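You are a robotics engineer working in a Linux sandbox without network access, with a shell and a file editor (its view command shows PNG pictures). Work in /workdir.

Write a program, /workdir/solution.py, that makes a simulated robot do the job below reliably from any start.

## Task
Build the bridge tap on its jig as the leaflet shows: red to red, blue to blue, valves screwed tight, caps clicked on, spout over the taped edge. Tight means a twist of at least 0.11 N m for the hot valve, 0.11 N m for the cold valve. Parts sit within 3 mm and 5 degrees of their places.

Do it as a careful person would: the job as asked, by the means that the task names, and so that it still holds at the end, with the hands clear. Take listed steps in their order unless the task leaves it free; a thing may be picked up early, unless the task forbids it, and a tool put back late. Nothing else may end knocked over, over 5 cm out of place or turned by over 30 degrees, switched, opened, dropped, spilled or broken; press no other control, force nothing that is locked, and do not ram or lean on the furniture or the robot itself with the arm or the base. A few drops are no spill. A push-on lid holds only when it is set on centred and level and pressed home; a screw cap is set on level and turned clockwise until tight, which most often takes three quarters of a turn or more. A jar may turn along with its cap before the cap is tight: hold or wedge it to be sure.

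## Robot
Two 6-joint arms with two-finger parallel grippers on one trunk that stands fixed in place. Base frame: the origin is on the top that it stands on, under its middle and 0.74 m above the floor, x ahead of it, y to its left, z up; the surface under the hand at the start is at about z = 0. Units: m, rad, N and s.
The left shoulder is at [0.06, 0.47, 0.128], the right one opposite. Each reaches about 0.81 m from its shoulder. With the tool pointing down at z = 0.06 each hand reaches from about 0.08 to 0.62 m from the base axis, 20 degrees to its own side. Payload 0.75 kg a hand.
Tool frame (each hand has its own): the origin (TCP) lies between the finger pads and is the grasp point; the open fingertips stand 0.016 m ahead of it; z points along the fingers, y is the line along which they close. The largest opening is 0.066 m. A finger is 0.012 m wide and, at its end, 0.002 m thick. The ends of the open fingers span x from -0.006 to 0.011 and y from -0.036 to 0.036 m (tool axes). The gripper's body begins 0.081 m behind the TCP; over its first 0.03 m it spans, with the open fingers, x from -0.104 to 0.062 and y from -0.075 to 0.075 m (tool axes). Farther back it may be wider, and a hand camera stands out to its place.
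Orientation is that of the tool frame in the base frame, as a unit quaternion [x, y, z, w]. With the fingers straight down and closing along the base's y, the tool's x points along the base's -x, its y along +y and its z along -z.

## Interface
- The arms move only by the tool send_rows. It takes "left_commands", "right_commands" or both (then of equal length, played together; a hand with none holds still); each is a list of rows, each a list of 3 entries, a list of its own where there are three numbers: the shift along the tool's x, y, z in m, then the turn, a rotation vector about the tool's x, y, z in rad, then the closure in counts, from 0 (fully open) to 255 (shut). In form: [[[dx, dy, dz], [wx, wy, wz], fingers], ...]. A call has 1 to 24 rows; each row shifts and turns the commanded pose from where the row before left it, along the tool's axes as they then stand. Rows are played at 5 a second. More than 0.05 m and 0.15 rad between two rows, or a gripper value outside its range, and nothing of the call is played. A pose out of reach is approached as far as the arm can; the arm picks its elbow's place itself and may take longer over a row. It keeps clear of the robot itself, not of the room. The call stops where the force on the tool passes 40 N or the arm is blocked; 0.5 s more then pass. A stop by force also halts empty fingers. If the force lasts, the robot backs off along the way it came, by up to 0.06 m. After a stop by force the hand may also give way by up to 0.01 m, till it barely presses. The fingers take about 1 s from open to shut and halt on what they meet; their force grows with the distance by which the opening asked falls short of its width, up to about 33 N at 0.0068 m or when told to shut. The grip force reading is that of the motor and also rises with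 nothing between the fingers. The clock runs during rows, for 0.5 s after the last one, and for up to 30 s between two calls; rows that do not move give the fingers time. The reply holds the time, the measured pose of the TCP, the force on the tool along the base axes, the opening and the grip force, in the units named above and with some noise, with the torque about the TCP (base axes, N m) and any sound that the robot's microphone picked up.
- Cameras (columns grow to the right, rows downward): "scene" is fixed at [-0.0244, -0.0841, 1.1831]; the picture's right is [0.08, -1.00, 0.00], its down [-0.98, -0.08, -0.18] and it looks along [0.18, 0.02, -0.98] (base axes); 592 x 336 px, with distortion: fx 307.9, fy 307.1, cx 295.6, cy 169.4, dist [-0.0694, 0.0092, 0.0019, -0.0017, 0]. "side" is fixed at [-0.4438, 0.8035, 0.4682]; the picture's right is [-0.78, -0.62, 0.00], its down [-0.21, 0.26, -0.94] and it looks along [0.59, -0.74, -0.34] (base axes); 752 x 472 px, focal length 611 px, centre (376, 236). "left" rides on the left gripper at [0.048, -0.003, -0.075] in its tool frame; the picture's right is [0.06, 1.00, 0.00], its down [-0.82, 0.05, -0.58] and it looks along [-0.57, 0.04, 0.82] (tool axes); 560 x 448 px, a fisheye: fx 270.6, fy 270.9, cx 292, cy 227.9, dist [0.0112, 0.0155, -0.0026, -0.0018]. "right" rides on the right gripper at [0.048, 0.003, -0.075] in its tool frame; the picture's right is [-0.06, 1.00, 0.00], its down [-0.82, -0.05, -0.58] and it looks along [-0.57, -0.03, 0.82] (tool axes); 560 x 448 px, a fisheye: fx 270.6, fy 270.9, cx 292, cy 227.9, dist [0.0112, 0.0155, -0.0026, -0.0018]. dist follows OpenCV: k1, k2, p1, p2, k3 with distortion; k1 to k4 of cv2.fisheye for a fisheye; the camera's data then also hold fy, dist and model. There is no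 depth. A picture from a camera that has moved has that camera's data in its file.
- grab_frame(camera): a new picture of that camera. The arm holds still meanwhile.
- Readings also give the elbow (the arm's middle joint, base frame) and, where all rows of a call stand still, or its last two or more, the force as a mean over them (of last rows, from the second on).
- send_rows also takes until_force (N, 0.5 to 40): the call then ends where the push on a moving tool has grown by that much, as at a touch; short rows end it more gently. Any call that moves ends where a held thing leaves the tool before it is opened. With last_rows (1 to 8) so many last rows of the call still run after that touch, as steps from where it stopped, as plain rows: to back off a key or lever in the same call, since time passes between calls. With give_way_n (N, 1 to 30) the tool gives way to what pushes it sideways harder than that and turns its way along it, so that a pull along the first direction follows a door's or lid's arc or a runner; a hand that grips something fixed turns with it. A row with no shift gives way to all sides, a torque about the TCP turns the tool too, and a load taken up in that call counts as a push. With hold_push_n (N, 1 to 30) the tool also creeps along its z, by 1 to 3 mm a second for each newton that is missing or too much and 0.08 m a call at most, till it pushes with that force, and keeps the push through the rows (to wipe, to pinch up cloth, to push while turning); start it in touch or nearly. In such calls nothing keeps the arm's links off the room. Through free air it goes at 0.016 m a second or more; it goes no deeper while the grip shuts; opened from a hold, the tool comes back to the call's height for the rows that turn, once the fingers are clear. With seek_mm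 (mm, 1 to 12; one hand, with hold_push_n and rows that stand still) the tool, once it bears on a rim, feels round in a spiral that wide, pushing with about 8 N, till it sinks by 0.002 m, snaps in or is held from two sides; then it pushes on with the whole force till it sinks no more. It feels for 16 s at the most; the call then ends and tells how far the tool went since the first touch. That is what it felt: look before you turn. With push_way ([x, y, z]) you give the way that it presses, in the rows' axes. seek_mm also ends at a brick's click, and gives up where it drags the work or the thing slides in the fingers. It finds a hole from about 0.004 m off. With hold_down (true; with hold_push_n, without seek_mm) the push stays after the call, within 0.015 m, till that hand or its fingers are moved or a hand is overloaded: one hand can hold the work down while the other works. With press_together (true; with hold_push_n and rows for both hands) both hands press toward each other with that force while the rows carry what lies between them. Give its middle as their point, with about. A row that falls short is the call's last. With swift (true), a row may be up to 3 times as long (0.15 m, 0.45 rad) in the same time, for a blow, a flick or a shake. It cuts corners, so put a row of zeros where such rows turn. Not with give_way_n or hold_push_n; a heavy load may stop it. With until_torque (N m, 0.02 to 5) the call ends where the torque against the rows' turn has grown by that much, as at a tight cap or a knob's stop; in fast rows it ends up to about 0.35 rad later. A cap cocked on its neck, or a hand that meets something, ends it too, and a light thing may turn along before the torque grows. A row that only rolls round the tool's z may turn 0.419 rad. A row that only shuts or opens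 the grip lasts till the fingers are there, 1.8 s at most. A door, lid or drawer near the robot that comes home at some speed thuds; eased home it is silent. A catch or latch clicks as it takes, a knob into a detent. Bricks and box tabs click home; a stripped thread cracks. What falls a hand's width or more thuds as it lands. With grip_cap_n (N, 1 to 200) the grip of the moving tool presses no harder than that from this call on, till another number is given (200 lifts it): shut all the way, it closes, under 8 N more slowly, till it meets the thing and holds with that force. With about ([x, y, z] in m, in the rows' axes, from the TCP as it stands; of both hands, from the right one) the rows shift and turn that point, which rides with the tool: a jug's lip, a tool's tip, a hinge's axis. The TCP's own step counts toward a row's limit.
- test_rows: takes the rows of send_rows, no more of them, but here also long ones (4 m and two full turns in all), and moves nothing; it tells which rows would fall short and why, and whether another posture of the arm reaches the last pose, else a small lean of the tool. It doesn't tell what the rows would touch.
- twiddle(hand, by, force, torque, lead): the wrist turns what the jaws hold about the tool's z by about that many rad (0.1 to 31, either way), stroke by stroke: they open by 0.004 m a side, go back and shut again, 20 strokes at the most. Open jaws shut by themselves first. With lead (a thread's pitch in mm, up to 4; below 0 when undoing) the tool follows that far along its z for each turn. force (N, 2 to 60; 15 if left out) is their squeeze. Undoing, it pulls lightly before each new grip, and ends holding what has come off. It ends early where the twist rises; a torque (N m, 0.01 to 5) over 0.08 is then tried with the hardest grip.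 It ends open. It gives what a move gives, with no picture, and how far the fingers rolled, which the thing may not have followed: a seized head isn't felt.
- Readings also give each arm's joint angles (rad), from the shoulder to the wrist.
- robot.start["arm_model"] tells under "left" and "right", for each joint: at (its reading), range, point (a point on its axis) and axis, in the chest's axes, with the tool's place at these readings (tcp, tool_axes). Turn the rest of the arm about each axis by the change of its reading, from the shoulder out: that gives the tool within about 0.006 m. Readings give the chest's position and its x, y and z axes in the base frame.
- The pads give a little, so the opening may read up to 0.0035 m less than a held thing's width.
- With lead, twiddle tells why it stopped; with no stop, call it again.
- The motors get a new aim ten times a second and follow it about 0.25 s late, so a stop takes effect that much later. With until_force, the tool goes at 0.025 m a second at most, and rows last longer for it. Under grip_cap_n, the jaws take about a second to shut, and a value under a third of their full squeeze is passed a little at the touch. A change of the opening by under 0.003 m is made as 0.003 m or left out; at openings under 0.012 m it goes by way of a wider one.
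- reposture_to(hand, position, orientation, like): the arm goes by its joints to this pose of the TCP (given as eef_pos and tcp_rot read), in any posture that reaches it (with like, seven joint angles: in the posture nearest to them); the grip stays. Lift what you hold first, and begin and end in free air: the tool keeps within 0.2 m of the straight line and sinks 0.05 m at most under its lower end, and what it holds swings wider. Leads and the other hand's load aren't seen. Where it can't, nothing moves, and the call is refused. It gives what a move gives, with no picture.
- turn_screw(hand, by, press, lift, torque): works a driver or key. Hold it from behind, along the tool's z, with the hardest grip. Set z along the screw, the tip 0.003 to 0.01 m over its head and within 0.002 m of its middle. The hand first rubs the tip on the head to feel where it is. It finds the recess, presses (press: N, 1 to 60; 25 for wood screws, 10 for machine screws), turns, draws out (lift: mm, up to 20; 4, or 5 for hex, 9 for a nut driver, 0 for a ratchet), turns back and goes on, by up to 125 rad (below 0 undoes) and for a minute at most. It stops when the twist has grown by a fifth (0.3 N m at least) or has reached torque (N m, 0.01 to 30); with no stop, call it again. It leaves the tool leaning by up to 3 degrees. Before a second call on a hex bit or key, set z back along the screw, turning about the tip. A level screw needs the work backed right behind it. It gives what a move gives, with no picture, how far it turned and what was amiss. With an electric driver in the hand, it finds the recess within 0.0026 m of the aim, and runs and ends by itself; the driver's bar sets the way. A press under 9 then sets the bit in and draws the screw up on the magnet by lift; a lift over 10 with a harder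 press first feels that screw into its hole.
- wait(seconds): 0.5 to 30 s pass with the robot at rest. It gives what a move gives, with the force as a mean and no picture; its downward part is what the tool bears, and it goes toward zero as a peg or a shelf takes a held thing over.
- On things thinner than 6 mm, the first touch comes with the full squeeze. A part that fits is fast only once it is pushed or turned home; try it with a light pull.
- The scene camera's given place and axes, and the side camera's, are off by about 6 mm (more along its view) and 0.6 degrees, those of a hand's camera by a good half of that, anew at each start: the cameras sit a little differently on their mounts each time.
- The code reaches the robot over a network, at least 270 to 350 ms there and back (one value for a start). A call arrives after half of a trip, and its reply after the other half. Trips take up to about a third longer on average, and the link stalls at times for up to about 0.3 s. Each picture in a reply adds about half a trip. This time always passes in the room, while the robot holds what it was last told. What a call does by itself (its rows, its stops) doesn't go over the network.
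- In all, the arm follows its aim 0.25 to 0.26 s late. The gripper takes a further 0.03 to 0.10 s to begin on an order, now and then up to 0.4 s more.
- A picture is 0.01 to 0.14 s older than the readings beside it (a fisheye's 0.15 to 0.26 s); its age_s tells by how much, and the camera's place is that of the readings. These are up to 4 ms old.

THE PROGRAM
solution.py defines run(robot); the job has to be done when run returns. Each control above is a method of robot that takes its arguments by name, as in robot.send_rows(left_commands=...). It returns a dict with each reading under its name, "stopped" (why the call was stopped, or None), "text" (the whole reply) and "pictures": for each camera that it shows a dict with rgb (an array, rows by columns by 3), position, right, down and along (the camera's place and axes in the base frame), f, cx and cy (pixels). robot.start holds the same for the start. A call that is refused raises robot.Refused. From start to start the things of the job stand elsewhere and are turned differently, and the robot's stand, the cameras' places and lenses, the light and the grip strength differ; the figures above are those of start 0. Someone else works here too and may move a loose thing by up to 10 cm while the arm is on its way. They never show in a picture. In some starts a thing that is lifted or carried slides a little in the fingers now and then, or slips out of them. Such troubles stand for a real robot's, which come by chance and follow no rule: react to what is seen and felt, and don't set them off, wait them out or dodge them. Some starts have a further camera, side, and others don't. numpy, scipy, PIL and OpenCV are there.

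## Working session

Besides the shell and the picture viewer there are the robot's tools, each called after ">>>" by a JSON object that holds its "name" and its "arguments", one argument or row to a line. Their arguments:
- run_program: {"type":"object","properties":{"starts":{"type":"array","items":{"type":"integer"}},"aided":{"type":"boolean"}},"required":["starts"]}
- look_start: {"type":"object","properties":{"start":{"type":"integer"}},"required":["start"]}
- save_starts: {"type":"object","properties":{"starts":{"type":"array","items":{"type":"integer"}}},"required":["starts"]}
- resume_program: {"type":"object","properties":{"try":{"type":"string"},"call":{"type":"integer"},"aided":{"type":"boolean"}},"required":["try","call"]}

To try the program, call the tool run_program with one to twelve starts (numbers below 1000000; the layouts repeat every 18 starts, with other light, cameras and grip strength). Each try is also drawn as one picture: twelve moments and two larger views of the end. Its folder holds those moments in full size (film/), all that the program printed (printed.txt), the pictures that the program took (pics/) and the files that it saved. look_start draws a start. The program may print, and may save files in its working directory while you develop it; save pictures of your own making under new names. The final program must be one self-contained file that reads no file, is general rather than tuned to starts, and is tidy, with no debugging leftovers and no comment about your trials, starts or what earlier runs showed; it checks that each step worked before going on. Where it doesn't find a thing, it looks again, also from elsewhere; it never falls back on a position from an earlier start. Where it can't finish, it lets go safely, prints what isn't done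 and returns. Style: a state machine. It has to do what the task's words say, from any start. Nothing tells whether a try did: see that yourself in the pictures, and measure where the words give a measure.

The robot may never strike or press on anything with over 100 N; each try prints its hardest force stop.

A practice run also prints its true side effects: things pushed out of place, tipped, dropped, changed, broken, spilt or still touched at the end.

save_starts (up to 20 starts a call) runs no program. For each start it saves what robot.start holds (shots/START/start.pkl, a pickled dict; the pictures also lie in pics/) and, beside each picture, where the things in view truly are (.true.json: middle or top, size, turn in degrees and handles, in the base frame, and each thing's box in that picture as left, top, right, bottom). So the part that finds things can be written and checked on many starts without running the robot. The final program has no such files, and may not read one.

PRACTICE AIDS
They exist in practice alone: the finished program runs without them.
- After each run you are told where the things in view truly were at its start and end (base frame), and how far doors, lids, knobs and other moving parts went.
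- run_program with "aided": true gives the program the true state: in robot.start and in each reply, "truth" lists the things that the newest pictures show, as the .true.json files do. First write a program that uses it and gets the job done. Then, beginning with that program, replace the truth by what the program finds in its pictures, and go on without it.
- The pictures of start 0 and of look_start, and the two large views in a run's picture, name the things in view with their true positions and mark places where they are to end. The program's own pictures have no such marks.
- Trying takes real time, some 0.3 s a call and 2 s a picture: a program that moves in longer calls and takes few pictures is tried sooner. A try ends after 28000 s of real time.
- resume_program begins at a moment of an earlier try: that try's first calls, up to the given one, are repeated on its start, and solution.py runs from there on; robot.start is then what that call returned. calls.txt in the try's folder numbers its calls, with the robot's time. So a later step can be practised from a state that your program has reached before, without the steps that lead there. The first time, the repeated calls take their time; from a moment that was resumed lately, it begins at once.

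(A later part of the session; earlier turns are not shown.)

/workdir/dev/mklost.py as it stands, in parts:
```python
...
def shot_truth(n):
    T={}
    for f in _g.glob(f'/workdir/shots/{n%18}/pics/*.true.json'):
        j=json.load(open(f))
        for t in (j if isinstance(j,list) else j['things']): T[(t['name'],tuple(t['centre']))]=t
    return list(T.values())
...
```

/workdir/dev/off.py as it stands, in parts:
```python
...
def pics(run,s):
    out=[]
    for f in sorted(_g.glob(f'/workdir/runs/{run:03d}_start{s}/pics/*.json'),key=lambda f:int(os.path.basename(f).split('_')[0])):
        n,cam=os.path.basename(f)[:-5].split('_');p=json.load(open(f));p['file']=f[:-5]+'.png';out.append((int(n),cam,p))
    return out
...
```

```bash
cd /workdir && cat src/k_job.py
```

```text
# ---------------------------------------------------------------- the job, as a state machine

JIG_VIEWS = [(-0.03, 0.12, 0.26, -60, 10, 0), (0.02, 0.17, 0.25, -60, 10, -65), (-0.08, 0.06, 0.25, -60, 15, -100),
             (-0.05, 0.0, 0.2, -20, 35, 0), (0.03, 0.03, 0.2, -70, 40, -10), (0.0, 0.07, 0.2, -100, 30, 20),
             (0.02, 0.12, 0.25, -70, 0, 50), (-0.1, 0.15, 0.25, -50, -5, 0)]
HOVER = 0.025
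THREAD = 6 * np.pi
STROKE = 5 * np.pi / 3
TIGHT = 0.26
WRENCH_OPENING = 0.036
ROUGH, LEVEL, FINE = (1.0, 3.0, 2.0, 3.0), (1.0, 0.8, 2.0, 3.0), (0.4, 2.0, 1.0, 1.5)
PATIENCE = 9
PROBES = [(0, 0), (0, 0), (1, 0), (-1, 0), (0, 1), (0, -1)]
PARKING = [(0.28, 0.52, 0.3), (0.2, 0.68, 0.3)]


class Job:
    """Each state is a method that does one thing, checks it and gives the next state."""

    def __init__(self, robot):
        self.robot, self.room = robot, Room()
        self.room.put("table", TABLE_PIECES)
        self.room.put("fixtures", FIXED_PIECES)
        self.hands = [Hand(robot, side, self.room) for side in ("left", "right")]
        for hand in self.hands:
            self.room.put(hand, FOOT_PIECES, frame(hand.linkage.shoulder))
        self.steps, self.parts, self.furniture = leaflet_steps(), [], {}
        self.hand, self.step, self.scene_error = self.hands[0], self.steps[0], np.eye(4)
        self.jig = self.move = self.held = self.seat = self.aim = self.lost = None
        self.unseen, self.boards, self.probes, self.second_look, self.second_try = [], [], [], False, False

    def run(self):
        state = self.overview
        while state:
            try:
                state = state()
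            except Trouble as trouble:
                state = self.recover if self.count(trouble) else self.give_up

    def count(self, trouble):
        print(f"{self.step.name}: {trouble}")
        self.step.troubles += 1
        return self.step.troubles < PATIENCE

    # ---- what is known

    @property
    def part(self):
        return self.step.part

    def place(self, part, pose):
        part.pose = pose
        self.room.put(part, part.kind.pieces, pose)

    def remember(self, part, sure):
        part.sure = sure
        self.parts.append(part)
        self.place(part, part.pose)
        return part

    def forget(self, part):
        self.parts.remove(part)
        self.room.drop(part)

    def seated(self):
        return [step.part for step in self.steps if step.done]

    def loose(self, step):
        """The loose parts that would surely do for a step, the plainest first, and how many such steps are left."""
        wanted = (step.kind, step.colour)
        parts = [part for part in self.parts if (part.kind, part.colour) == wanted and part.sure and part not in self.seated()]
        return (sorted(parts, key=lambda part: -part.merit),
                sum((other.kind, other.colour) == wanted and not other.done for other in self.steps))

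    def missing(self):
        """The kinds of which too few parts are known."""
        short = [step.kind for step, (parts, count) in zip(self.steps, map(self.loose, self.steps)) if len(parts) < count]
        return list(dict.fromkeys(short))

    def take_stock(self, sightings, level):
        """Notes each sighting unless a plainer one speaks against it; it is sure if its merit is over the level."""
        for part in sorted(sightings, key=lambda part: -part.merit):
            rivals = list(filter(part.clashes, self.parts))
            free = self.room.gaps(np.append(part.middle, 0)[None, None], ["table", *self.parts])[0] > 0
            if free and all(rival.merit < part.merit and rival not in self.seated() for rival in rivals):
                for rival in rivals:
                    self.forget(rival)
                self.remember(part, part.merit > level or any(rival.sure and rival.kind is part.kind for rival in rivals))

    def hosts(self):
        return ["jig"] + [part for part in self.seated() if part.kind is BODY or over(part.pose, self.jig @ self.step.seat)]

    def assembly(self):
        shape = JIG
        for part in self.seated():
            shape = shape.joined(part.kind.shape, inverse(self.jig) @ part.pose)
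        return shape

    # ---- moving the hands

    def park(self, hand, place=PARKING[0]):
        goal = tool_pose(np.array(place) * [1, np.sign(hand.linkage.shoulder[1]), 1], 0)
        if length(hand.pose[:3, 3] - goal[:3, 3]) > 0.03:
            hand.travel(goal, rest=0)

    def use(self, hand):
        for other in self.hands:
            if other is not hand:
                self.park(other)
        self.hand = hand
        return hand

    def look_at(self, point, distance, slant=0.0, without=()):
        """Brings a hand's camera to where it sees a point; after a trouble the choice of the place varies."""
        chance = np.random.default_rng(self.step.troubles)
        choices = [(price + 0.4 * (hand is not self.hand) + min(self.step.troubles, 1) * chance.random(), hand, pose)
                   for each in self.hands for price, hand, pose in viewpoints(each, point, distance, slant, ["table", *without])]
        for _, hand, pose in sorted(choices, key=lambda choice: choice[0])[:6]:
            if self.use(hand).way_to(pose):
                if hand.closure:
                    hand.set_opening(FULL_OPENING)
                hand.travel(pose)
                return True
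        return False

    def look_at_part(self, part, slant, without=()):
        return self.look_at(part.middle, 0.145 + 1.4 * part.kind.span, slant, [part, *without])

    def survey(self):
        """A picture in which to look for parts; a lost one may lie close to other things, so these are left out."""
        view = self.hand.look()
        if self.lost:
            ignore_known(view, self.room, self.furniture)
        return view

    def lenient(self, level):
        """The merit asked of a sighting sinks with each search that was in vain."""
        return level - 0.05 * min(self.step.searches, 2)

    # ---- states: getting to know the table

    def overview(self):
        """Finds the large things in the picture from above, with both arms out of the way."""
        for hand in self.hands:
            self.park(hand, PARKING[self.step.troubles % 2])
        view = View(self.robot.grab_frame(camera="scene")["pictures"]["scene"])
        view.pose = self.scene_error @ view.told
        for name in FURNITURE if self.jig is None else ["parts board"]:
            shape, middle, spots, yaws, pieces = FURNITURE[name]
            pose, score = find_furniture(view, shape, middle, spots, yaws)
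            if score > 0.55:
                self.furniture[name] = pose
                self.room.put(name, pieces, pose)
        if len(self.furniture) < len(FURNITURE):
            raise Trouble("the jig, the parts board or the leaflet is not to be seen")
        if SPOUT in self.missing():
            self.take_stock([find_standing_spout(view, self.furniture["parts board"], self.lost is not None)],
                            np.inf if self.lost else -np.inf)
        large = [kind for kind in (BODY, SPOUT) if kind in self.missing()]
        self.take_stock(find_parts(view, TABLE_SPOTS, large, self.lost)[:3], np.inf)
        return self.calibrate if self.jig is None else self.start_search()

    def calibrate(self):
        calibration = Calibration(self.hands, self.furniture["jig"])
        for hand in self.hands:
            self.use(hand)
            side = np.sign(hand.linkage.shoulder[1])
            for x, y, z, yaw, tilt, roll in JIG_VIEWS:
                pose = tool_pose(apply(calibration.jig, (x, side * y, z)), side * yaw * DEG, tilt * DEG, side * roll * DEG)
                if hand.way_to(pose):
                    hand.travel(pose)
                    view = hand.look()
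                    if len(calibration.mounts[hand]) < 2:
                        calibration.add_fingers(hand, view)
                    calibration.add_jig(hand, view, JIG)
        if min(map(len, calibration.sightings.values())) < 4:
            raise Trouble("the hands' cameras do not find the jig")
        self.jig = calibration.jig
        self.scene_error = self.jig @ inverse(self.furniture["jig"])
        for name, pose in self.furniture.items():
            self.furniture[name] = self.scene_error @ pose
            self.room.put(name, FURNITURE[name][-1], self.furniture[name])
        for part in self.parts:
            self.place(part, self.scene_error @ part.pose)
        return self.start_search()

    def start_search(self):
        """While parts are unknown, the hands keep as high over the table as a small part stands."""
        self.unseen = resting_spots(self.hands, [0])
        self.boards = resting_spots(self.hands, [BOARD_TOP, PARTS_BOARD_TOP]) if self.lost else []
        for parts, count in map(self.loose, self.steps):
            for surplus in parts[count:]:
                surplus.sure = False
        self.room.put("table", TABLE_PIECES, shift(z=0.025))
        return self.search

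    def hunches(self):
        """The doubtful sightings that may be of a missing part; in the end, one of another kind may be too."""
        missing = self.missing()
        parts = [part for part in self.parts if not part.sure and (part.kind in missing or missing and not len(self.unseen))]
        return sorted(parts, key=lambda part: (part.kind not in missing, -part.merit))

    def search(self):
        """Looks at one more stretch of the table, near where a part was lost first, till all the parts are known."""
        spots, lost = self.unseen, self.lost
        if any(lost or not len(spots) or part.kind is BODY for part in self.hunches()):
            return self.examine
        if not self.missing() or not len(spots) + len(self.boards):
            return self.choose
        if not len(spots):
            spots, self.boards = self.boards, []
        apart = np.linalg.norm(spots[:, None] - spots, axis=2)
        worth = np.exp(-np.linalg.norm((spots - lost.middle)[:, :2], axis=1) / 0.08) if lost else np.ones(len(spots))
        best = (np.exp(-(apart / 0.13) ** 4) @ worth).argmax()
        left = apart[best] > 0.03
        if self.look_at(spots[best] + 0.01 * UP, 0.3):
            view = self.survey()
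            clear = shown(view, self.room, spots, ["table"])
            kinds = self.missing() if lost else list(dict.fromkeys(SMALL_KINDS + self.missing()))
            self.take_stock(find_parts(view, spots[clear], kinds, lost, self.lenient(DOUBTFUL)), np.inf if lost else SURE)
            left &= ~clear
        self.unseen = spots[left]
        return self.search

    def examine(self):
        """Takes a close look at a doubtful sighting. What shows there replaces it, if it is missed or plain to see."""
        part = self.hunches()[0]
        seen = self.look_at_part(part, (42 if part.kind.toppled(part.pose) else 30) * DEG)
        self.forget(part)
        if seen:
            view, missing = self.survey(), self.missing()
            sightings = [appraise(view, part, 12)]
            if part.kind in SMALL_KINDS:
                level = apply(part.pose, part.kind.balls[:, :3])[:, 2].min()
                spots = grid((-0.02, 0.02), (-0.02, 0.02), 0.02) + [*part.middle[:2], level * (level > 0.012)]
                sightings += [each for kind in SMALL_KINDS for each in find_parts(view, spots, [kind], self.lost)]
            self.take_stock([each for each in sightings if each.merit > (self.lenient(LIKELY) if each.kind in missing else SURE)], 0)
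        return self.search

    # ---- states: fetching a part

    def choose(self):
        self.room.put("table", TABLE_PIECES)
        for part in [part for part in self.parts if not part.sure]:
            self.forget(part)
        left = [step for step in self.steps if not step.done]
        if not left:
            return self.finish
        self.step = left[0]
        parts, count = self.loose(self.step)
        self.step.part = max(parts[:count], key=lambda part: part.pose[1, 3], default=None)
        if self.part is None:
            self.step.searches += 1
            if self.lost and over(self.lost.pose, self.jig @ self.step.seat, 0.025):
                self.step.part, self.lost = self.remember(self.lost, True), None
            raise Trouble("the part is not to be seen")
        self.lost = None
        return self.plan

    def plan(self):
        step = self.step
        step.moves += 1
        if step.moves > 2 * PATIENCE:
            raise Trouble("the part gets no nearer to its place")
        self.move = Planner(self.hands, self.part, self.jig @ step.seat, step.entry, self.hosts(), step.shunned).next_move()
        return self.approach

    def approach(self):
        """Goes to stand off the part and measures it from there."""
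        hand, part = self.use(self.move.hand), self.part
        hand.set_opening(self.move.opening)
        hand.travel(part.pose @ self.move.grip @ shift(z=-STAND_OFF))
        view = hand.look()
        pose, fit = sight_resting(view, part)
        if part.kind is CAP or part.kind is HANDLE and any(step.troubles for step in self.steps if step.kind is HANDLE):
            pose, fit = right_way_up(view, Part(part.kind, pose), fit)
        if fit.score < 0.68 * part.kind.clarity:
            raise Trouble("the part is not where it was")
        if part.kind is BODY and band_contrast(view, pose) < -0.1:
            pose = pose @ about_z(np.pi)
        if part.colour and {"red": 1, "blue": -1}[part.colour] * view.tint(apply(pose, part.kind.mark)) < -0.15:
            raise Trouble("the part has the other colour")
        moved = np.linalg.norm(apply(pose, part.kind.balls[:, :3]) - apply(part.pose, part.kind.balls[:, :3]), axis=1).max()
        self.place(part, pose)
        return self.grasp if moved < 0.016 else self.plan

    def grasp(self):
        """Takes the part and lifts it. A body that lay on its side swings down as it comes off the table."""
        hand, part = self.hand, self.part
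        goal = part.pose @ self.move.grip
        hand.glide(goal @ shift(z=-0.021), 0.01)
        hand.settle(goal @ shift(z=-0.021), PINCH, ROUGH, 2)
        hand.glide(shift(z=0.001) @ goal, 0.007)
        if length(hand.settle(goal, PINCH, LEVEL, 5)) > 0.005:
            self.step.shunned.append((hand, self.move.pinch))
            raise Trouble("the fingers do not get round the part")
        self.held = inverse(hand.pose) @ part.pose
        self.held[1, 3] -= apply(self.held, UP * self.move.pinch.height)[1]
        hand.set_opening(0)
        self.check_grip()
        self.room.drop(part)
        self.hold(self.held)
        self.lift(self.move.rise + 0.002)
        self.check_grip()
        if part.kind is BODY and BODY.toppled(part.pose):
            self.lift(0.05)
            self.look_at_held()
        self.second_try = self.step.fast = self.step.tight = False
        return self.bring if self.move.final else self.set_down

    def lift(self, rise):
        """Raises the held part by so much, or till it is clear of what takes it if it is over its seat."""
< truncated lines 315-316 >
..., 3] + self.step.entry + HOVER - pose[2, 3], 0.002) if over(pose, seat) else rise, UP)

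    def gripping(self):
        return self.hand.closure == 255 and -5 * MM < self.hand.opening - self.move.pinch.width < 3.5 * MM

    def carrying(self):
        return bool(self.hand.load) and self.gripping() and not self.clicked()

    def check_grip(self):
        if not self.gripping():
            raise Trouble("the part is not between the fingers")

    def hold(self, held):
        balls = self.part.kind.balls
        self.held, self.hand.load = held, [np.column_stack([apply(held, balls[:, :3]), balls[:, 3]])]

    def look_at_held(self):
        self.check_grip()
        view, height = self.hand.look(), (self.hand.pose @ self.held - self.move.goal)[2, 3]
        screens = [(self.assembly(), inverse(view.pose) @ shift(z=-0.002) @ self.jig)]
        held, fit = sight_held(view, self.hand, self.part.kind, self.held, height, screens)
        if self.part.kind is BODY and fit.score < 0.7 * BODY.clarity:
            held, fit = sight_swung(view, self.hand, BODY, self.held, screens)
        if fit.score < 0.55 * self.part.kind.clarity:
            raise Trouble("the part has shifted in the fingers")
        self.hold(held)
        return view

    def goal_tool(self, goal):
        """The tool's pose that has the held part at a goal, turned as planned as far as the part's symmetry allows."""
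        spin, period = spin_of(self.move.goal_grip @ self.held), self.part.kind.symmetry
        return goal @ about_z(np.round(spin / period) * period if period else spin) @ inverse(self.held)

    def set_down(self):
        """Sets the part down on a free spot, to take it anew from there."""
        hand, part, toppled = self.hand, self.part, self.part.kind.toppled(self.part.pose)
        hand.travel(shift(z=0.03) @ self.goal_tool(self.move.goal))
        self.look_at_held()
        goal = self.goal_tool(self.move.goal)
        hand.glide(shift(z=0.008) @ goal, 0.01)
        hand.settle(goal, PINCH, (4.0, 0.8, 2.0, 5.0), 4)
        self.let_go()
        self.place(part, self.move.goal @ about_z(spin_of(inverse(self.move.goal) @ part.pose)))
        return self.doubt() if toppled else self.plan

    def let_go(self):
        hand = self.hand
        self.place(self.part, hand.pose @ self.held)
        hand.load = []
        hand.relax()
        hand.set_opening(self.move.goal_opening)
        hand.back_off(0.012, UP)
        hand.back_off(STAND_OFF - 0.01)

    # ---- states: putting a part on

    def bring(self):
        hand, step = self.hand, self.step
        hand.travel(shift(z=step.entry + HOVER) @ self.goal_tool(self.jig @ step.seat))
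        self.probes = list(PROBES)
        return self.align

    def align(self):
        hand, step = self.hand, self.step
        view = self.look_at_held()
        screens = [(step.kind.shape, inverse(hand.mount) @ self.held)]
        self.seat = sight_assembly(view, self.assembly(), self.jig, self.jig @ step.seat, screens)[0] @ step.seat
        x, y = self.probes.pop(0)
        ahead = unit((hand.pose[:3, 0] + hand.pose[:3, 2]) * [1, 1, 0])
        self.aim = frame(MM * (x * ahead + y * np.cross(UP, ahead))) @ self.goal_tool(self.seat)
        hand.glide(shift(z=step.entry + 0.007) @ self.aim, 0.008)
        hand.settle(shift(z=step.entry + 0.004) @ self.aim, self.held[:3, 3], FINE, 6)
        return self.enter

    def height(self):
        """How far the held part's foot is above its seat."""
        return (self.hand.pose @ self.held)[2, 3] - self.seat[2, 3]

    def entered(self):
        return self.height() < self.step.entry - 0.0035

    def enter(self):
        hand, step = self.hand, self.step
        for depth in (0.007, 0.006):
            hand.settle(shift(z=step.entry - depth) @ self.aim, self.held[:3, 3], FINE, 1)
            if self.entered():
                break
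        else:
            if step.kind is not CAP:
                hand.press(8, seek_mm=3)
        if self.clicked():
            return self.release
        self.look_at_held()
        upright = angle_between((hand.pose @ self.held)[:3, 2], UP) < 5 * DEG or self.height() < step.entry - 0.009
        return self.insert if self.entered() and upright else self.withdraw

    def withdraw(self):
        self.check_grip()
        self.hand.back_off(max(self.step.entry + HOVER - self.height(), 0.002), UP)
        if not self.probes:
            raise Trouble("the part does not go on")
        return self.align

    def insert(self):
        hand, step = self.hand, self.step
        self.aim, stride = self.goal_tool(self.seat), 0.009
        while self.height() > step.rest + 0.005:
            before = self.height()
            hand.glide(shift(z=max(before - stride, step.rest + 0.001)) @ self.aim, 0.006)
            stride = 0.016
            if self.height() > before - 0.002:
                break
        for force in (12, 21, 29) if step.kind is CAP else (5, 12):
            if self.clicked():
                break
            hand.press(force)
            if step.kind is not CAP and self.height() < step.rest + 0.002:
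                break
        if force > 5:
            hand.press(1)
        if self.clicked():
            return self.release
        self.look_at_held()
        if self.height() > max(step.rest + 0.0035, min(step.entry - 0.012, 0.012)):
            return self.withdraw
        if step.kind in (HANDLE, SPOUT):
            hand.settle(shift(z=self.height()) @ self.goal_tool(self.seat), self.held[:3, 3], (1.0, 2.0, 2.0, 0.7), 2)
        return self.release

    def release(self):
        self.let_go()
        return self.revisit if self.step.kind is SPOUT else self.check

    def clicked(self):
        """Whether the cap of this step has been heard to snap home."""
        return self.step.kind is CAP and any("snap" in sound or "click" in sound for hand in self.hands for sound in hand.sounds)

    def click(self):
        """Presses a cap home with the shut fingers."""
        seat = self.jig @ self.step.seat
        hand, goal, way_out = plan_descent(self.hands, apply(seat, UP * (CAP.height + 0.006)), 0, FINGERTIP, (0, 7, 14))
        self.use(hand).set_opening(0)
        hand.travel(way_out @ goal)
        goal = frame(self.drift(seat)) @ goal
        hand.glide(shift(z=0.004) @ goal, 0.012)
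        hand.settle(goal, FINGERTIP, LEVEL, 3)
        for force in (6, 20, 30, 30):
            if not self.clicked():
                hand.press(force)
        hand.glide(shift(z=0.006) @ goal, 0.012, rest=0)
        hand.glide(way_out @ goal, 0.012)
        hand.set_opening(WRENCH_OPENING)
        if not self.clicked():
            raise Trouble("the cap does not click")
        return self.check

    def drift(self, seat):
        """How far a seat lies, as seen from here, from where it is taken to be."""
        view = self.hand.look()
        screens = [(self.part.kind.shape, inverse(view.pose) @ self.part.pose)]
        jig = sight_assembly(view, self.assembly(), self.jig, seat, screens)[0]
        return (jig @ inverse(self.jig) @ seat - seat)[:3, 3]

    def screw(self):
        seat = self.jig @ self.step.seat
        place = apply(seat, (0, 0, 0.035))
        hand, goal, way_out = plan_descent(self.hands, place, WRENCH_OPENING)
        self.use(hand).set_opening(WRENCH_OPENING)
        hand.travel(way_out @ goal)
        goal = frame(self.drift(seat)) @ goal
        hand.glide(shift(z=0.006) @ goal, 0.012)

        def rolled():
            return spin_of(inverse(goal) @ hand.pose)

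        turned, start = 0.0, -STROKE / 2
        for _ in range(9):
            hand.roll(start - rolled(), 0.41)
            hand.settle(goal @ about_z(rolled()), (0, 0, 0.012), (0.7, 0.8, 1.0, 20), 4)
            hand.set_opening(0)
            if not 0.016 < hand.opening < 0.024:
                raise Trouble("the fingers do not find the valve's flats")
            on_flats, before = hand.opening < 0.0195, rolled()
            quick = float(np.clip(THREAD - 2.5 - turned, 0, STROKE / 2 - before))
            stop = hand.roll(quick, 0.41, until_torque=0.08) or hand.roll(STROKE / 2 - before - quick, 0.08, until_torque=0.08)
            turned += rolled() - before
            tight = bool(stop) and on_flats and self.tighten()
            flats = rolled()
            hand.set_opening(WRENCH_OPENING)
            if tight:
                break
            start = -STROKE / 2 + (flats + (not on_flats) * np.pi / 6 + STROKE / 2 + 0.15) % (np.pi / 3) - 0.15
        else:
            raise Trouble("the valve does not come tight")
        self.step.tight = True
        self.place(self.part, seat @ about_z(heading(hand.pose) + np.pi / 2 - heading(seat)))
        hand.roll(-rolled(), 0.41)
        hand.glide(shift(z=0.006) @ goal, 0.012, rest=0)
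        hand.glide(way_out @ goal, 0.012)
        return self.check

    def tighten(self):
        """Turns on by small steps; tells whether the twist has risen to well over what counts as tight."""
        hand, twists = self.hand, [0.0]
        for count in range(12):
            hand.roll(0.035, 0.035)
            twists.append(hand.read("wrist_torque")[2])
            if min(twists[-2:]) > TIGHT - 0.04 and max(twists) > TIGHT + 0.02 or twists[-1] > TIGHT + 0.08:
                return True
            if count > 3 and max(twists[-2:]) < 0.1:
                break
        return False

    def check(self):
        """Measures how the part sits on its seat; a cap's click tells that it is home."""
        step, kind, seat = self.step, self.step.kind, self.jig @ self.step.seat
        if self.clicked():
            self.place(self.part, seat)
            return self.tick_off
        view, assembly = self.hand.look(), self.assembly()
        seat = seat if kind.symmetry else seat @ about_z(heading(self.part.pose) - heading(seat))
        jig, fit = sight_assembly(view, assembly, self.jig, seat, [(kind.shape, inverse(view.pose) @ seat)])
        there = jig @ inverse(self.jig) @ seat
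        pose, fit = sight_seated(view, kind, there, np.arange(0, step.entry + 0.004, 0.007), [(assembly, fit.pose)])
        offset = twist_of(inverse(there) @ pose)
        found, rise, spin = fit.score > 0.6 * kind.clarity, offset[2], wrap(offset[5], kind.symmetry or 2 * np.pi)
        if found:
            self.place(self.part, seat @ shift(z=max(rise, 0) * (rise > 2 * MM)) @ about_z(spin))
            step.fast |= kind in (VALVE, CAP) and rise < step.rest + 0.004
            if step.fast and not step.tight:
                return self.screw if kind is VALVE else self.click
            square = abs(spin) < 3.2 * DEG or kind not in (SPOUT, HANDLE) or kind is HANDLE and step.troubles > PATIENCE // 2
            if rise < 2 * MM and (step.tight or length(offset[3:5]) < 4.5 * DEG and square):
                return self.tick_off
        self.second_look = not self.second_look
        if self.second_look:
            return self.revisit
        if not found:
            return self.lose()
        step.tight = False
        return self.give_up if not self.count("the part does not sit right") else self.screw if step.fast else self.plan

    def tick_off(self):
        self.step.done, self.second_look = True, False
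        for hand in self.hands:
            hand.sounds = []
        return self.choose

    def revisit(self):
        """Gets another view of the seat, with the whole part in it."""
        if not self.look_at_part(Part(self.step.kind, self.jig @ self.step.seat), 40 * DEG, [self.part, *self.hosts()]):
            raise Trouble("no camera gets a view of the seat")
        return self.check

    # ---- states: after a trouble, and at the end

    def doubt(self):
        """Has the part looked at closely, since it may have rolled or tipped."""
        self.lost, self.step.part = self.part, None
        self.lost.sure = False
        return self.start_search()

    def lose(self):
        """Gives the part's place up and has it searched for."""
        if self.part:
            self.forget(self.part)
        self.lost = self.part or self.lost or Part(self.step.kind, self.jig, self.step.colour)
        self.step.part = None
        return self.overview if self.step.kind in (BODY, SPOUT) else self.start_search()

    def recover(self):
        """Tries once more with a part that is still held; else frees the hand and finds out where the part is."""
        if self.jig is None:
            return self.overview
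        if self.carrying():
            self.lift(0.02)
            self.second_try = not self.second_try
            return self.put_back if not self.second_try else self.bring if self.move.final else self.set_down
        self.free_hand()
        return self.revisit if self.part and over(self.part.pose, self.jig @ self.step.seat, 0.025) else self.lose()

    def free_hand(self):
        hand = self.hand
        if hand.load:
            self.place(self.part, hand.pose @ self.held)
            hand.load = []
        if hand.closure == 255:
            hand.set_opening(max(self.move.opening, min(hand.opening + 0.012, FULL_OPENING)))
        hand.back_off(STAND_OFF)

    def put_back(self):
        """Sets the held part down by touch, where it was taken from or else on a free spot."""
        hand, part = self.hand, self.part
        homes = [] if over(part.pose, self.jig @ self.step.seat) else [part.pose]
        spins = np.arange(0, 2 * np.pi - 0.01, part.kind.symmetry or np.pi / 4)
        stances = like_stances(part.kind, part.pose) or better_stances(part.kind, part.pose)
        for spot in homes + free_spots(self.room, part, stances)[:60]:
            for goal in (spot @ about_z(spin) @ inverse(self.held) for spin in spins):
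                joints = hand.joints_for(np.array([shift(z=0.012) @ goal, shift(z=0.045) @ goal]))
                if joint_margin(joints).min() > 0 and hand.gaps(joints, self.move.opening).min() > 0 \
                        and hand.way_to(shift(z=0.045) @ goal):
                    hand.travel(shift(z=0.045) @ goal)
                    hand.glide(shift(z=0.018) @ goal, 0.008)
                    for force in (4, 4):
                        hand.press(force)
                    self.free_hand()
                    self.place(part, spot)
                    return self.doubt()
        raise Trouble("there is no place to set the part down")

    def give_up(self):
        print("Not done: " + ", ".join(step.name for step in self.steps if not step.done))
        try:
            if self.carrying():
                self.lift(0.02)
                self.put_back()
            else:
                self.free_hand()
        except Trouble as trouble:
            print(trouble)
        return self.finish

    def finish(self):
        for hand in self.hands:
            try:
                self.park(hand)
            except Trouble as trouble:
                print(trouble)


def run(robot):
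    Job(robot).run()
```

```bash
cd /workdir && cat src/d_vision.py && cat dev/off.py && cat dev/lib.py | head -80
```

```text
# ---------------------------------------------------------------- pictures, and fitting shapes to them

EDGE_FLOOR = 0.014
DIRECTIONS = 8


class View:
    """One picture with its lens."""

    def __init__(self, picture):
        self.rgb = np.ascontiguousarray(picture["rgb"])
        self.height, self.width = self.rgb.shape[:2]
        self.focal = np.array([picture["f"], picture.get("fy", picture["f"])], float)
        self.centre = np.array([picture["cx"], picture["cy"]], float)
        self.fisheye = picture.get("model") == "fisheye"
        self.dist = np.array(picture.get("dist", np.zeros(5)), float)
        axes = np.array([picture["right"], picture["down"], picture["along"]], float).T
        self.told = frame(picture["position"], Rotation.from_matrix(axes).as_matrix())
        self.pose = self.told
        pixels = self.rgb[::4, ::4].reshape(-1, 3)
        self.ground = np.median(pixels[pixels[:, 1] >= np.percentile(pixels[:, 1], 50)], axis=0).astype(np.float32) + 1
        self.colour = cv2.GaussianBlur(self.rgb.astype(np.float32), (0, 0), 0.7) / self.ground
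        red, green, blue = cv2.split(self.colour)
        self.tones = cv2.merge([(red + 2 * green + blue) / 4, 1.2 * (red - green), 0.7 * (green - blue)])
        rows, columns = np.mgrid[:self.height, :self.width]
        self.usable = (np.minimum(rows, self.height - 1 - rows) > 2) & (np.minimum(columns, self.width - 1 - columns) > 2)
        if self.fisheye:
            self.usable &= np.hypot(columns - self.centre[0], rows - self.centre[1]) < 285
        self.screens = []

    def project(self, points):
        """Pixels of points in the camera's frame."""
        k = self.dist
        if self.fisheye:
            r = np.maximum(np.hypot(points[..., 0], points[..., 1]), 1e-12)
            t = np.arctan2(r, points[..., 2])
            tt = t * t
            plane = points[..., :2] * (t * (1 + tt * (k[0] + tt * (k[1] + tt * (k[2] + tt * k[3])))) / r)[..., None]
        else:
            x, y = np.moveaxis(points[..., :2] / np.maximum(points[..., 2:], 1e-3), -1, 0)
            rr = np.minimum(x * x + y * y, 3)
            gain = 1 + rr * (k[0] + rr * (k[1] + rr * k[4]))
            plane = np.stack([x * gain + 2 * k[2] * x * y + k[3] * (rr + 2 * x * x),
                              y * gain + 2 * k[3] * x * y + k[2] * (rr + 2 * y * y)], -1)
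        return plane * self.focal + self.centre

    def ray(self, pixel):
        """The direction of a pixel in the camera's frame."""
        wanted = (np.asarray(pixel, float) - self.centre) / self.focal
        guess = wanted.copy()
        for _ in range(6):
            size = np.maximum(np.linalg.norm(guess, axis=-1, keepdims=True), 1e-9)
            way = np.concatenate([guess, size / np.tan(size) if self.fisheye else np.ones_like(size)], -1)
            guess = guess + wanted - (self.project(way) - self.centre) / self.focal
        return unit(way)

    def sees(self, pixels):
        index = np.rint(pixels).astype(int)
        return self.usable[index[..., 1].clip(0, self.height - 1), index[..., 0].clip(0, self.width - 1)]

    def sample(self, image, pixels):
        pixels = pixels.astype(np.float32)
        return cv2.remap(image, pixels[..., 0], pixels[..., 1], cv2.INTER_LINEAR, borderMode=cv2.BORDER_REPLICATE)

    def pixels_of(self, points):
        """Pixels of points in the base frame."""
        return self.project(apply(inverse(self.pose), points))

    def shows(self, points):
        """Which points in the base frame are in the picture and not behind the fingers."""
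        shown = self.sees(self.pixels_of(points))
        for screen, place in self.screens:
            back = inverse(self.pose @ place)
            shown &= ~screen.hides(apply(back, points), apply(back, self.pose[:3, 3]))
        return shown

    def pixel_size(self, point):
        return length(point - self.pose[:3, 3]) / self.focal[0]

    @cached_property
    def responses(self):
        """How much each pixel looks like an edge, for each of a few directions."""
        gx, gy = (cv2.Scharr(self.tones, -1, *order, scale=1 / 32) for order in ((1, 0), (0, 1)))
        xx, xy, yy = (gx * gx).sum(2), (gx * gy).sum(2), (gy * gy).sum(2)
        angles = np.arange(DIRECTIONS) * np.pi / DIRECTIONS
        across = [np.sqrt(np.maximum(c * c * xx + 2 * c * s * xy + s * s * yy, 0))
                  for c, s in zip(np.cos(angles).tolist(), np.sin(angles).tolist())]
        clear = [np.maximum(across[i] - across[(i + DIRECTIONS // 2) % DIRECTIONS], 0) ** 2 for i in range(DIRECTIONS)]
        return [np.where(self.usable, level / (level + (1.5 * EDGE_FLOOR) ** 2), np.float32(0.2)) for level in clear]

    @cached_property
    def sharp(self):
        """The pixels that lie on clear edges."""
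        return (np.max(self.responses, axis=0) > 0.7).astype(np.float32)

    def tint(self, points):
        """How red (above 0) or blue (below 0) the most coloured of some points in the base frame are."""
        red, green, blue = self.sample(self.colour, self.pixels_of(points)[None])[0].T
        weight = self.shows(points) / (red + green + blue + 1e-3)
        return float(np.sort((red - green) * weight)[-3].clip(0) - np.sort((blue - green) * weight)[-3].clip(0))


class Contour:
    """The edge points of a shape that a view should show, with the shape at a pose in the camera's frame."""

    def __init__(self, view, shape, pose, screens=()):
        rows = shape.visible_edges(inverse(pose)[:3, 3])
        seen = apply(pose, rows[:, :3])
        pixels = view.project(seen)
        tangent = view.project(seen + 1e-4 * rows[:, 3:6] @ pose[:3, :3].T) - pixels
        scale = 1e-4 * view.focal[0] / np.linalg.norm(seen, axis=1)
        keep = view.sees(pixels) & (np.linalg.norm(tangent, axis=1) > 0.15 * scale)
        for screen, place in screens:
            back = inverse(place)
            lifted = apply(back @ pose, rows[:, :3] + GAP * rows[:, 6:9])
            keep[keep] = ~screen.hides(lifted[keep], back[:3, 3])
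        self.points, self.pixels, self.weights = rows[keep, :3], pixels[keep], rows[keep, 9]
        self.tangents = unit(tangent[keep])
        self.normals = self.tangents[:, ::-1] * [1, -1]

    def nearest_edges(self, view, reach):
        """For each point, the offset of the likeliest edge across it and how clear that edge is (0 to 1)."""
        steps = np.arange(-np.ceil(reach) - 1.5, np.ceil(reach) + 1.75, 0.5)
        line = self.pixels[:, None] + steps[:, None] * self.normals[:, None]
        left, middle, right = (view.sample(view.tones, line + k * self.tangents[:, None]) for k in (-1, 0, 1))
        tones = (left + middle + right) / 3
        across = np.linalg.norm(tones[:, 2:] - tones[:, :-2], axis=2)
        along = np.linalg.norm(right - left, axis=2)[:, 1:-1] / 2
        before, here, after = across[:, :-2], across[:, 1:-1], across[:, 2:]
        offsets = steps[2:-2] + 0.25 * (before - after) / np.minimum(before - 2 * here + after, -1e-9)
        clear = np.maximum(here - along[:, 1:-1], 0)
        level = clear ** 2 / (clear ** 2 + EDGE_FLOOR ** 2) * (here >= before) * (here > after) * view.sees(line[:, 2:-2])
        offsets = np.where(level > 0, offsets, reach)
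        best = (level * (clear + 1e-9) ** 0.25 * np.exp(-np.square(offsets / reach))).argmax(1)
        index = np.arange(len(best))
        return offsets[index, best], level[index, best]


class Fit:
    """A shape's pose in the camera's frame, how well the edges agree (0 to 1), and what the picture alone fixes.

    The evidence grows with each edge point that agrees, so it can be compared between poses that show different edges.
    The worth is the score less a little for the surprise, which is how far the pose lies from the guess."""

    def __init__(self, pose, score=0.0, count=0, information=None, surprise=0.0, evidence=0.0):
        self.pose, self.score, self.count, self.evidence = pose, score, count, evidence
        self.information = np.zeros((6, 6)) if information is None else information
        self.worth = score - 0.004 * surprise ** 2


def fit_shape(view, shape, guess, doubt, start=None, reaches=(4, 2.5, 1.5, 1.2), screens=()):
    """Moves a shape onto the picture's edges; doubt is the covariance of the guess, in the shape's own frame."""
    pose = guess if start is None else start
    prior = np.linalg.inv(doubt)
    for reach in reaches:
        contour = Contour(view, shape, pose, screens)
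        if len(contour.points) < 12:
            return Fit(pose)
        offsets, level = contour.nearest_edges(view, reach)
        seen = apply(pose, contour.points)
        slope = np.stack([((view.project(seen + 1e-5 * axis) - contour.pixels) * contour.normals).sum(1) / 1e-5
                          for axis in pose[:3, :3].T], 1)
        jacobian = np.hstack([slope, np.cross(contour.points, slope)])
        strayed = twist_of(inverse(guess) @ pose)
        step = np.zeros(6)
        for width in (1.0, 0.6, 0.4, 0.4):
            error = offsets - jacobian @ step
            weights = contour.weights * level / (1 + np.square(error / (width * reach))) ** 2
            information = (jacobian.T * weights) @ jacobian
            step = np.linalg.solve(information + prior, (jacobian.T * weights) @ offsets - prior @ strayed)
        pose = pose @ nudge(step)
    agree = level * np.exp(-0.5 * np.square((offsets - jacobian @ step) / 0.7))
    strayed = twist_of(inverse(guess) @ pose)
    return Fit(pose, float(agree @ contour.weights / contour.weights.sum()), len(agree), information,
               float(np.sqrt(strayed @ prior @ strayed)), float((agree - 0.45) @ contour.weights))


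def slide_shape(view, shape, pose, radius, peaks=1, screens=()):
    """Slides a shape's outline over the picture; gives the best scores, each with the pose swung to that place."""
    contour = Contour(view, shape, pose, screens)
    if len(contour.points) < 12:
        return []
    radius = int(radius)
    total = np.zeros((2 * radius + 1, 2 * radius + 1), np.float32)
    bins = np.rint(np.arctan2(contour.normals[:, 1], contour.normals[:, 0]) / np.pi * DIRECTIONS).astype(int) % DIRECTIONS
    chosen = np.unique(np.linspace(0, len(bins) - 1, 160).astype(int))
    for i in chosen:
        x, y = np.rint(contour.pixels[i]).tolist()
        total += float(contour.weights[i]) * cv2.getRectSubPix(view.responses[bins[i]], total.shape, (x, y))
    total /= contour.weights[chosen].sum()
    middle = contour.pixels.mean(0)
    found = []
    for _ in range(peaks):
        y, x = np.unravel_index(total.argmax(), total.shape)
        old, new = view.ray(np.array([middle, middle + [x - radius, y - radius]]))
        found.append((float(total[y, x]), frame(rotation=turn(np.cross(old, new))) @ pose))
        total[max(y - 3, 0):y + 4, max(x - 3, 0):x + 4] = 0
    return found
# offline access to the pictures of a clean run
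from lib import *
import glob as _g
def pics(run,s):
    out=[]
    for f in sorted(_g.glob(f'/workdir/runs/{run:03d}_start{s}/pics/*.json'),key=lambda f:int(os.path.basename(f).split('_')[0])):
        n,cam=os.path.basename(f)[:-5].split('_');p=json.load(open(f));p['file']=f[:-5]+'.png';out.append((int(n),cam,p))
    return out
def view_of(p):
    p=dict(p);p['rgb']=cv2.imread(p['file'])[:,:,::-1];return View(p)
class StartOnly:
    Refused=RuntimeError
    def __init__(s,n): s.start=pickle.load(open(f'/workdir/shots/{n}/start.pkl','rb'))
def hand_view(job,cam,p,opening=FULL_OPENING):
    hand=job.hands[cam=='right'];pic=dict(p);pic['rgb']=cv2.imread(p['file'])[:,:,::-1]
    hand.joints=hand.linkage.solve(View(pic).told@inverse(hand.given_mount));hand.reply[cam+'_grip_width']=opening
    hand.robot.grab_frame=lambda camera:dict(pictures={camera:pic})
    return hand,hand.look()
def rebuild(run,s):
    """a Job with the furniture and the calibration of a clean run"""
    f=f'/workdir/dev/cal_{run}_{s}.pkl';job=Job(StartOnly(s));L=pics(run,s)
    if not os.path.exists(f):
        v=view_of(next(p for n,c,p in L if c=='scene' and n>0));F={k:find_furniture(v,*FURNITURE[k][:4])[0] for k in FURNITURE}
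        cal=Calibration(job.hands,F['jig']);cnt={'left':0,'right':0};last=None
        for n,c,p in L:
            if n==0 or c not in cnt: continue
            if cnt[c]>=7 or (c=='left' and cnt['right']): continue
            cnt[c]+=1;hand,v=hand_view(job,c,p)
            if len(cal.mounts[hand])<2: cal.add_fingers(hand,v)
            cal.add_jig(hand,v,JIG)
        E=cal.jig@inverse(F['jig']);pickle.dump((cal.jig,{k:E@x for k,x in F.items()},[h.errors for h in job.hands]),open(f,'wb'))
    job.jig,job.furniture,errs=pickle.load(open(f,'rb'))
    for h,e in zip(job.hands,errs): h.errors=e
    for k,x in job.furniture.items(): job.room.put(k,FURNITURE[k][-1],x)
    return job,{n:(c,p) for n,c,p in L}
import glob as _g
for _f in sorted(_g.glob('/workdir/src/[a-z]_*.py')):
    exec(compile(open(_f).read(),_f,'exec'),globals())
from util import *
import time
np.set_printoptions(precision=3,suppress=True,linewidth=200)
def overlay(view,items,k=3,box=None,gamma=0.8,pad=14):
    cs=[Contour(view,it[0],it[1],it[2] if len(it)>2 else ()) for it in items]
    if box is None:
        a=np.vstack([c.pixels for c in cs]+[np.zeros((0,2))])
        if not len(a): a=np.array([[280,200.]])
        box=[*(a.min(0)-pad).clip(0).astype(int),*(a.max(0)+pad).astype(int)]
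    x0,y0,x1,y1=box
    im=zoom((255*(view.rgb[y0:y1,x0:x1]/255.)**gamma).astype(np.uint8),k)
    for c in cs:
        for p in c.pixels:
            q=((p-[x0,y0]+0.5)*k-0.5)
            cv2.circle(im,(int(round(q[0])),int(round(q[1]))),1 if k>2 else 0,(0,255,0),-1)
    return im
def dark_mask(v):
    g=cv2.GaussianBlur(v.rgb,(0,0),1.5).astype(float);m=(g.max(2)<85)&(g.max(2)-g.min(2)<22)
    m=cv2.morphologyEx(m.astype(np.uint8),cv2.MORPH_OPEN,np.ones((7,7),np.uint8))
    n,lab=cv2.connectedComponents(m);keep=np.unique(lab[-60:][m[-60:]>0])
    m=np.isin(lab,keep)
    v.usable&=cv2.dilate(m.astype(np.uint8),np.ones((7,7),np.uint8))==0
def refine_dims(build,D,obs,free,iters=4,reach=2.0,prior=2.0,verbose=True):
    """obs: list of dict(view,pose,doubt,guess[,screens]); joint Gauss-Newton with poses eliminated"""
    D=np.array(D,float);D0=D.copy()
    for it in range(iters):
        S=build(D);Sd=[]
        for j in free:
            E=D.copy();E[j]+=0.002;Sd.append(build(E))
        H=np.eye(len(free))/prior**2;g=-(D-D0)[free]/prior**2;sc=[]
        for o in obs:
            v=o['view'];f=fit_shape(v,S,o['guess'],o['doubt'],start=o['pose'],reaches=(reach,1.5),screens=o.get('screens',()));o['pose']=X=f.pose;o['fit']=f;sc.append(f.score)
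            eye=inverse(X)[:3,3];rows=S.edges(eye);c=Contour(v,S,X,o.get('screens',()))
            if len(c.points)<12: continue
            idx=[np.abs(rows[:,:3]-p).sum(1).argmin() for p in c.points]
            off,lev=c.nearest_edges(v,reach);seen=apply(X,c.points)
            slope=np.stack([((v.project(seen+1e-5*a)-c.pixels)*c.normals).sum(1)/1e-5 for a in X[:3,:3].T],1)
            Jp=np.hstack([slope,np.cross(c.points,slope)]);Jd=[]
            for s2 in Sd:
                r2=s2.edges(eye)
                Jd.append(((r2[idx,:3]-c.points)*slope).sum(1)/0.002 if len(r2)==len(rows) else np.zeros(len(idx)))
            Jd=np.array(Jd).T
            w=c.weights*lev/(1+(off/(0.5*reach))**2)**2
            P=np.linalg.inv(o['doubt']);st=twist_of(inverse(o['guess'])@X)
            A=(Jp.T*w)@Jp+P;B=(Jp.T*w)@Jd;gp=(Jp.T*w)@off-P@st
            H+=(Jd.T*w)@Jd-B.T@np.linalg.solve(A,B);g+=(Jd.T*w)@off-B.T@np.linalg.solve(A,gp)
        D[free]+=1.4*np.linalg.solve(H,g)
        if verbose and (it in(0,iters-2,iters-1)): print(np.round(D,2).tolist(),'score %.3f'%np.mean(sc))
    if verbose: print(' sd',np.round(np.sqrt(np.diag(np.linalg.inv(H))),2).tolist())
    return D
def V(e):
    p=dict(e['pic']);p['rgb']=cv2.imdecode(np.frombuffer(p['png'],np.uint8),1);v=View(p);v.pose=e.get('pose',v.told);v.entry=e
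    v.screens=[(finger_shape(e['opening']-0.0004),inverse(e['mount']))] if 'mount' in e else []
    return v
import os,json
if os.path.exists('/workdir/my/a.png'): os.remove('/workdir/my/a.png')
def shot_truth(n):
    T={}
    for f in _g.glob(f'/workdir/shots/{n%18}/pics/*.true.json'):
        j=json.load(open(f))
        for t in (j if isinstance(j,list) else j['things']): T[(t['name'],tuple(t['centre']))]=t
    return list(T.values())
```

```bash
cd /workdir && cat src/h_sight.py && ls shots | tr '\n' ' ' && ls runs | tr '\n' ' '
```

```text
# ---------------------------------------------------------------- measuring a part whose place is roughly known

def doubt_about(pivot, pose, shifts, turns):
    """A covariance in a shape's own frame, from standard deviations along and about the axes of a pivot."""
    matrix = carry(inverse(pose) @ pivot)
    return matrix @ spread(np.array(shifts), np.array(turns)) @ matrix.T


def search_shape(view, shape, guess, doubt, radius, starts=None, screens=(), unslid=()):
    """The best fit of a shape near a guess in the camera's frame, sliding the starts up to so many pixels first."""
    screens = [*view.screens, *screens]
    hits = [hit for start in starts or [guess] for hit in slide_shape(view, shape, start, radius, 2, screens)]
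    slid = [start for _, start in sorted(hits, key=lambda hit: -hit[0])[:3]]
    fits = [fit_shape(view, shape, guess, doubt, start, (5, 3.5, 2.5, 1.5, 1.2), screens) for start in (*slid, *unslid)]
    return max(fits, key=lambda fit: fit.worth, default=Fit(guess))


def sight_resting(view, part, stray=8):
    """Fits a part that rests on the table or on its board; gives its pose in the base frame and the fit."""
    kind, back = part.kind, inverse(view.pose)
    pivot = frame(apply(part.pose, kind.middle))
    lean, rise = (4, 2) if kind.toppled(part.pose) or kind in (VALVE, SPOUT) else (0.3, 0.7)
    doubt = doubt_about(pivot, part.pose, (stray, stray, rise), (lean, lean, 8))
    yaws = np.array([-2, -1, 0, 1, 2] if kind.symmetry or lean > 1 else [0]) * 0.004 / kind.span
    starts = [back @ pivot @ about_z(yaw) @ inverse(pivot) @ part.pose for yaw in yaws]
    fit = search_shape(view, kind.shape, back @ part.pose, doubt, 2.5 * stray * MM / view.pixel_size(part.middle), starts)
    return view.pose @ fit.pose, fit


def right_way_up(view, part, fit):
    """The pose and fit of a cap or handle, or those of the same part turned over if the hole in its foot says so."""
    pose, other = sight_resting(view, part.turned_over(), 3)
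    better = other.evidence > fit.evidence + 1 if part.kind is CAP else other.score > fit.score - 0.05 and upside_down(pose)
    return (pose, other) if better else (part.pose, fit)


def swung(held, angle):
    """A part's pose in the tool's frame after it has swung between the pads by so many degrees."""
    return frame(PINCH) @ about_y(angle * DEG) @ frame(-PINCH) @ held


def sight_held(view, hand, kind, held, height, screens):
    """Fits the part between the fingers, where it may have swung, or slid down by up to its height over what is below.

    Gives its pose in the tool's frame and the fit."""
    back, down, fits = inverse(hand.mount), -hand.pose[2, :3] * [1, 0, 1], []
    for slid in np.arange(0, np.clip(height, 0.001, 0.013), 0.006):
        guess = frame(slid * down) @ held
        doubt = doubt_about(frame(PINCH), guess, (2.5, 0.6, 2.5), (1.5, 5, 3))
        starts = [back @ swung(guess, angle) for angle in (-10, -5, 0, 5, 10)]
        fits.append(search_shape(view, kind.shape, back @ guess, doubt, 18, starts, screens, starts))
    fit = max(fits, key=lambda fit: fit.worth + 0.04 * (fit is fits[0]))
    return hand.mount @ fit.pose, fit


def sight_swung(view, hand, kind, held, screens):
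    """Fits a heavy part that may have swung far between the pads, and rolled a little."""
    guesses = [swung(held, angle) @ about_z(roll * DEG) for angle in range(-60, 61, 15) for roll in range(-16, 17, 8)]
    return max((sight_held(view, hand, kind, guess, 0, screens) for guess in guesses), key=lambda sighting: sighting[1].score)


def sight_assembly(view, shape, pose, site, screens=()):
    """Fits the jig with what is on it; gives its pose in the base frame as seen from here, and the fit."""
    doubt = doubt_about(site, pose, (1.2, 1.2, 0.8), (0.15, 0.15, 0.15))
    fit = search_shape(view, shape, inverse(view.pose) @ pose, doubt, 6, screens=screens)
    return view.pose @ fit.pose, fit


def sight_seated(view, kind, seat, rises, screens):
    """Fits a part that is on its seat, or stuck above it by one of the rises; gives its pose in the base frame and the fit."""
    back = inverse(view.pose)
    yaws = {VALVE: (-20, 0, 20), HANDLE: range(-40, 45, 10), SPOUT: range(-12, 13, 4)}.get(kind, (0,))
    doubt = doubt_about(seat, seat, (0.7, 0.7, 4), (2, 2, 0.5 if kind is BODY else 10))
    fits = [search_shape(view, kind.shape, back @ shift(z=rise) @ seat, doubt, 4,
                         [back @ shift(z=rise) @ seat @ about_z(yaw * DEG) for yaw in yaws], screens) for rise in rises]
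    fit = max(fits, key=lambda fit: fit.worth + 0.08 * (fit is fits[0]))
    return view.pose @ fit.pose, fit
0 1 10 11 111 114 12 13 14 15 16 17 2 3 4 5 6 7 8 9 002_start0 003_start0 004_start1 004_start2 004_start4 005_start12 005_start16 005_start2 005_start5 006_start11 006_start13 007_start11 008_start0 008_start12 008_start13 008_start17 008_start3 008_start6 009_start0 009_start1 009_start2 009_start4 010_start0 011_start0 011_start1 011_start2 012_start21 012_start23 012_start25 012_start26 012_start27 012_start28 012_start32 012_start34 013_start36 013_start37 013_start38 013_start39 013_start40 013_start41 013_start42 013_start44 013_start47 013_start48 013_start51 013_start52 014_start37 015_start54 015_start55 015_start56 015_start57 015_start59 015_start61 015_start63 015_start64 015_start66 015_start67 015_start68 015_start71 016_start63 017_start63 018_start63 019_start63 020_start63 021_start63 022_start73 022_start74 022_start76 022_start77 022_start78 022_start80 022_start81 022_start82 022_start83 022_start86 022_start87 022_start88 023_start101 023_start102 023_start103 023_start104 023_start106 023_start107 023_start90 023_start91 023_start93 023_start95 023_start97 023_start98 024_start108 024_start110 024_start111 024_start112 024_start114 024_start116 024_start117 024_start118 024_start121 024_start122 024_start123 024_start125 026_start111 027_start114 028_start54 028_start57 028_start62 029_start62 030_start126 030_start127 030_start128 030_start129 030_start130 030_start131 030_start132 030_start133 030_start134 030_start135 030_start136 030_start137 
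```

```bash
cd /workdir/dev && cat > sc.py <<'EOF'
from off import *
import re,sys
def scenes():
    out=[];seen=set()
    for d in sorted(_g.glob('/workdir/runs/0*_start*')):
        run,s=map(int,re.findall(r'(\d+)_start(\d+)',d)[0])
        if run<12 or (s in seen): continue
        L=[x for x in pics(run,s) if x[1]=='scene' and x[0]>0]
        if L: seen.add(s);out.append((run,s,L[0][2]))
    return out
def truth_of(s):
    T={t['name']:t for t in shot_truth(s)}
    return T
if __name__=='__main__':
    S=scenes();print(len(S))
    print([(t['name']) for t in shot_truth(0)])
    for s in range(18):
        T=truth_of(s);print(s,[(k,np.round(T[k]['centre'][:2],3).tolist(),T[k]['yaw']) for k in T if k in('leaflet','parts board','jig','tap jig','assembly jig')])
EOF
OMP_NUM_THREADS=1 python3 sc.py; ls ../runs/024_start108/pics | head -8; ls ../runs/015_start54/pics | head
```

```text
000_left.json
000_left.png
000_right.json
000_right.png
000_scene.json
000_scene.png
000_side.json
000_side.png
000_left.json
000_left.png
000_right.json
000_right.png
000_scene.json
000_scene.png
000_side.json
000_side.png
005_scene.json
005_scene.pngTraceback (most recent call last):
  File "/workdir/dev/sc.py", line 15, in <module>
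    S=scenes();print(len(S))
  File "/workdir/dev/sc.py", line 5, in scenes
    for d in sorted(_g.glob('/workdir/runs/0*_start*')):
                    ^^
NameError: name '_g' is not defined
```

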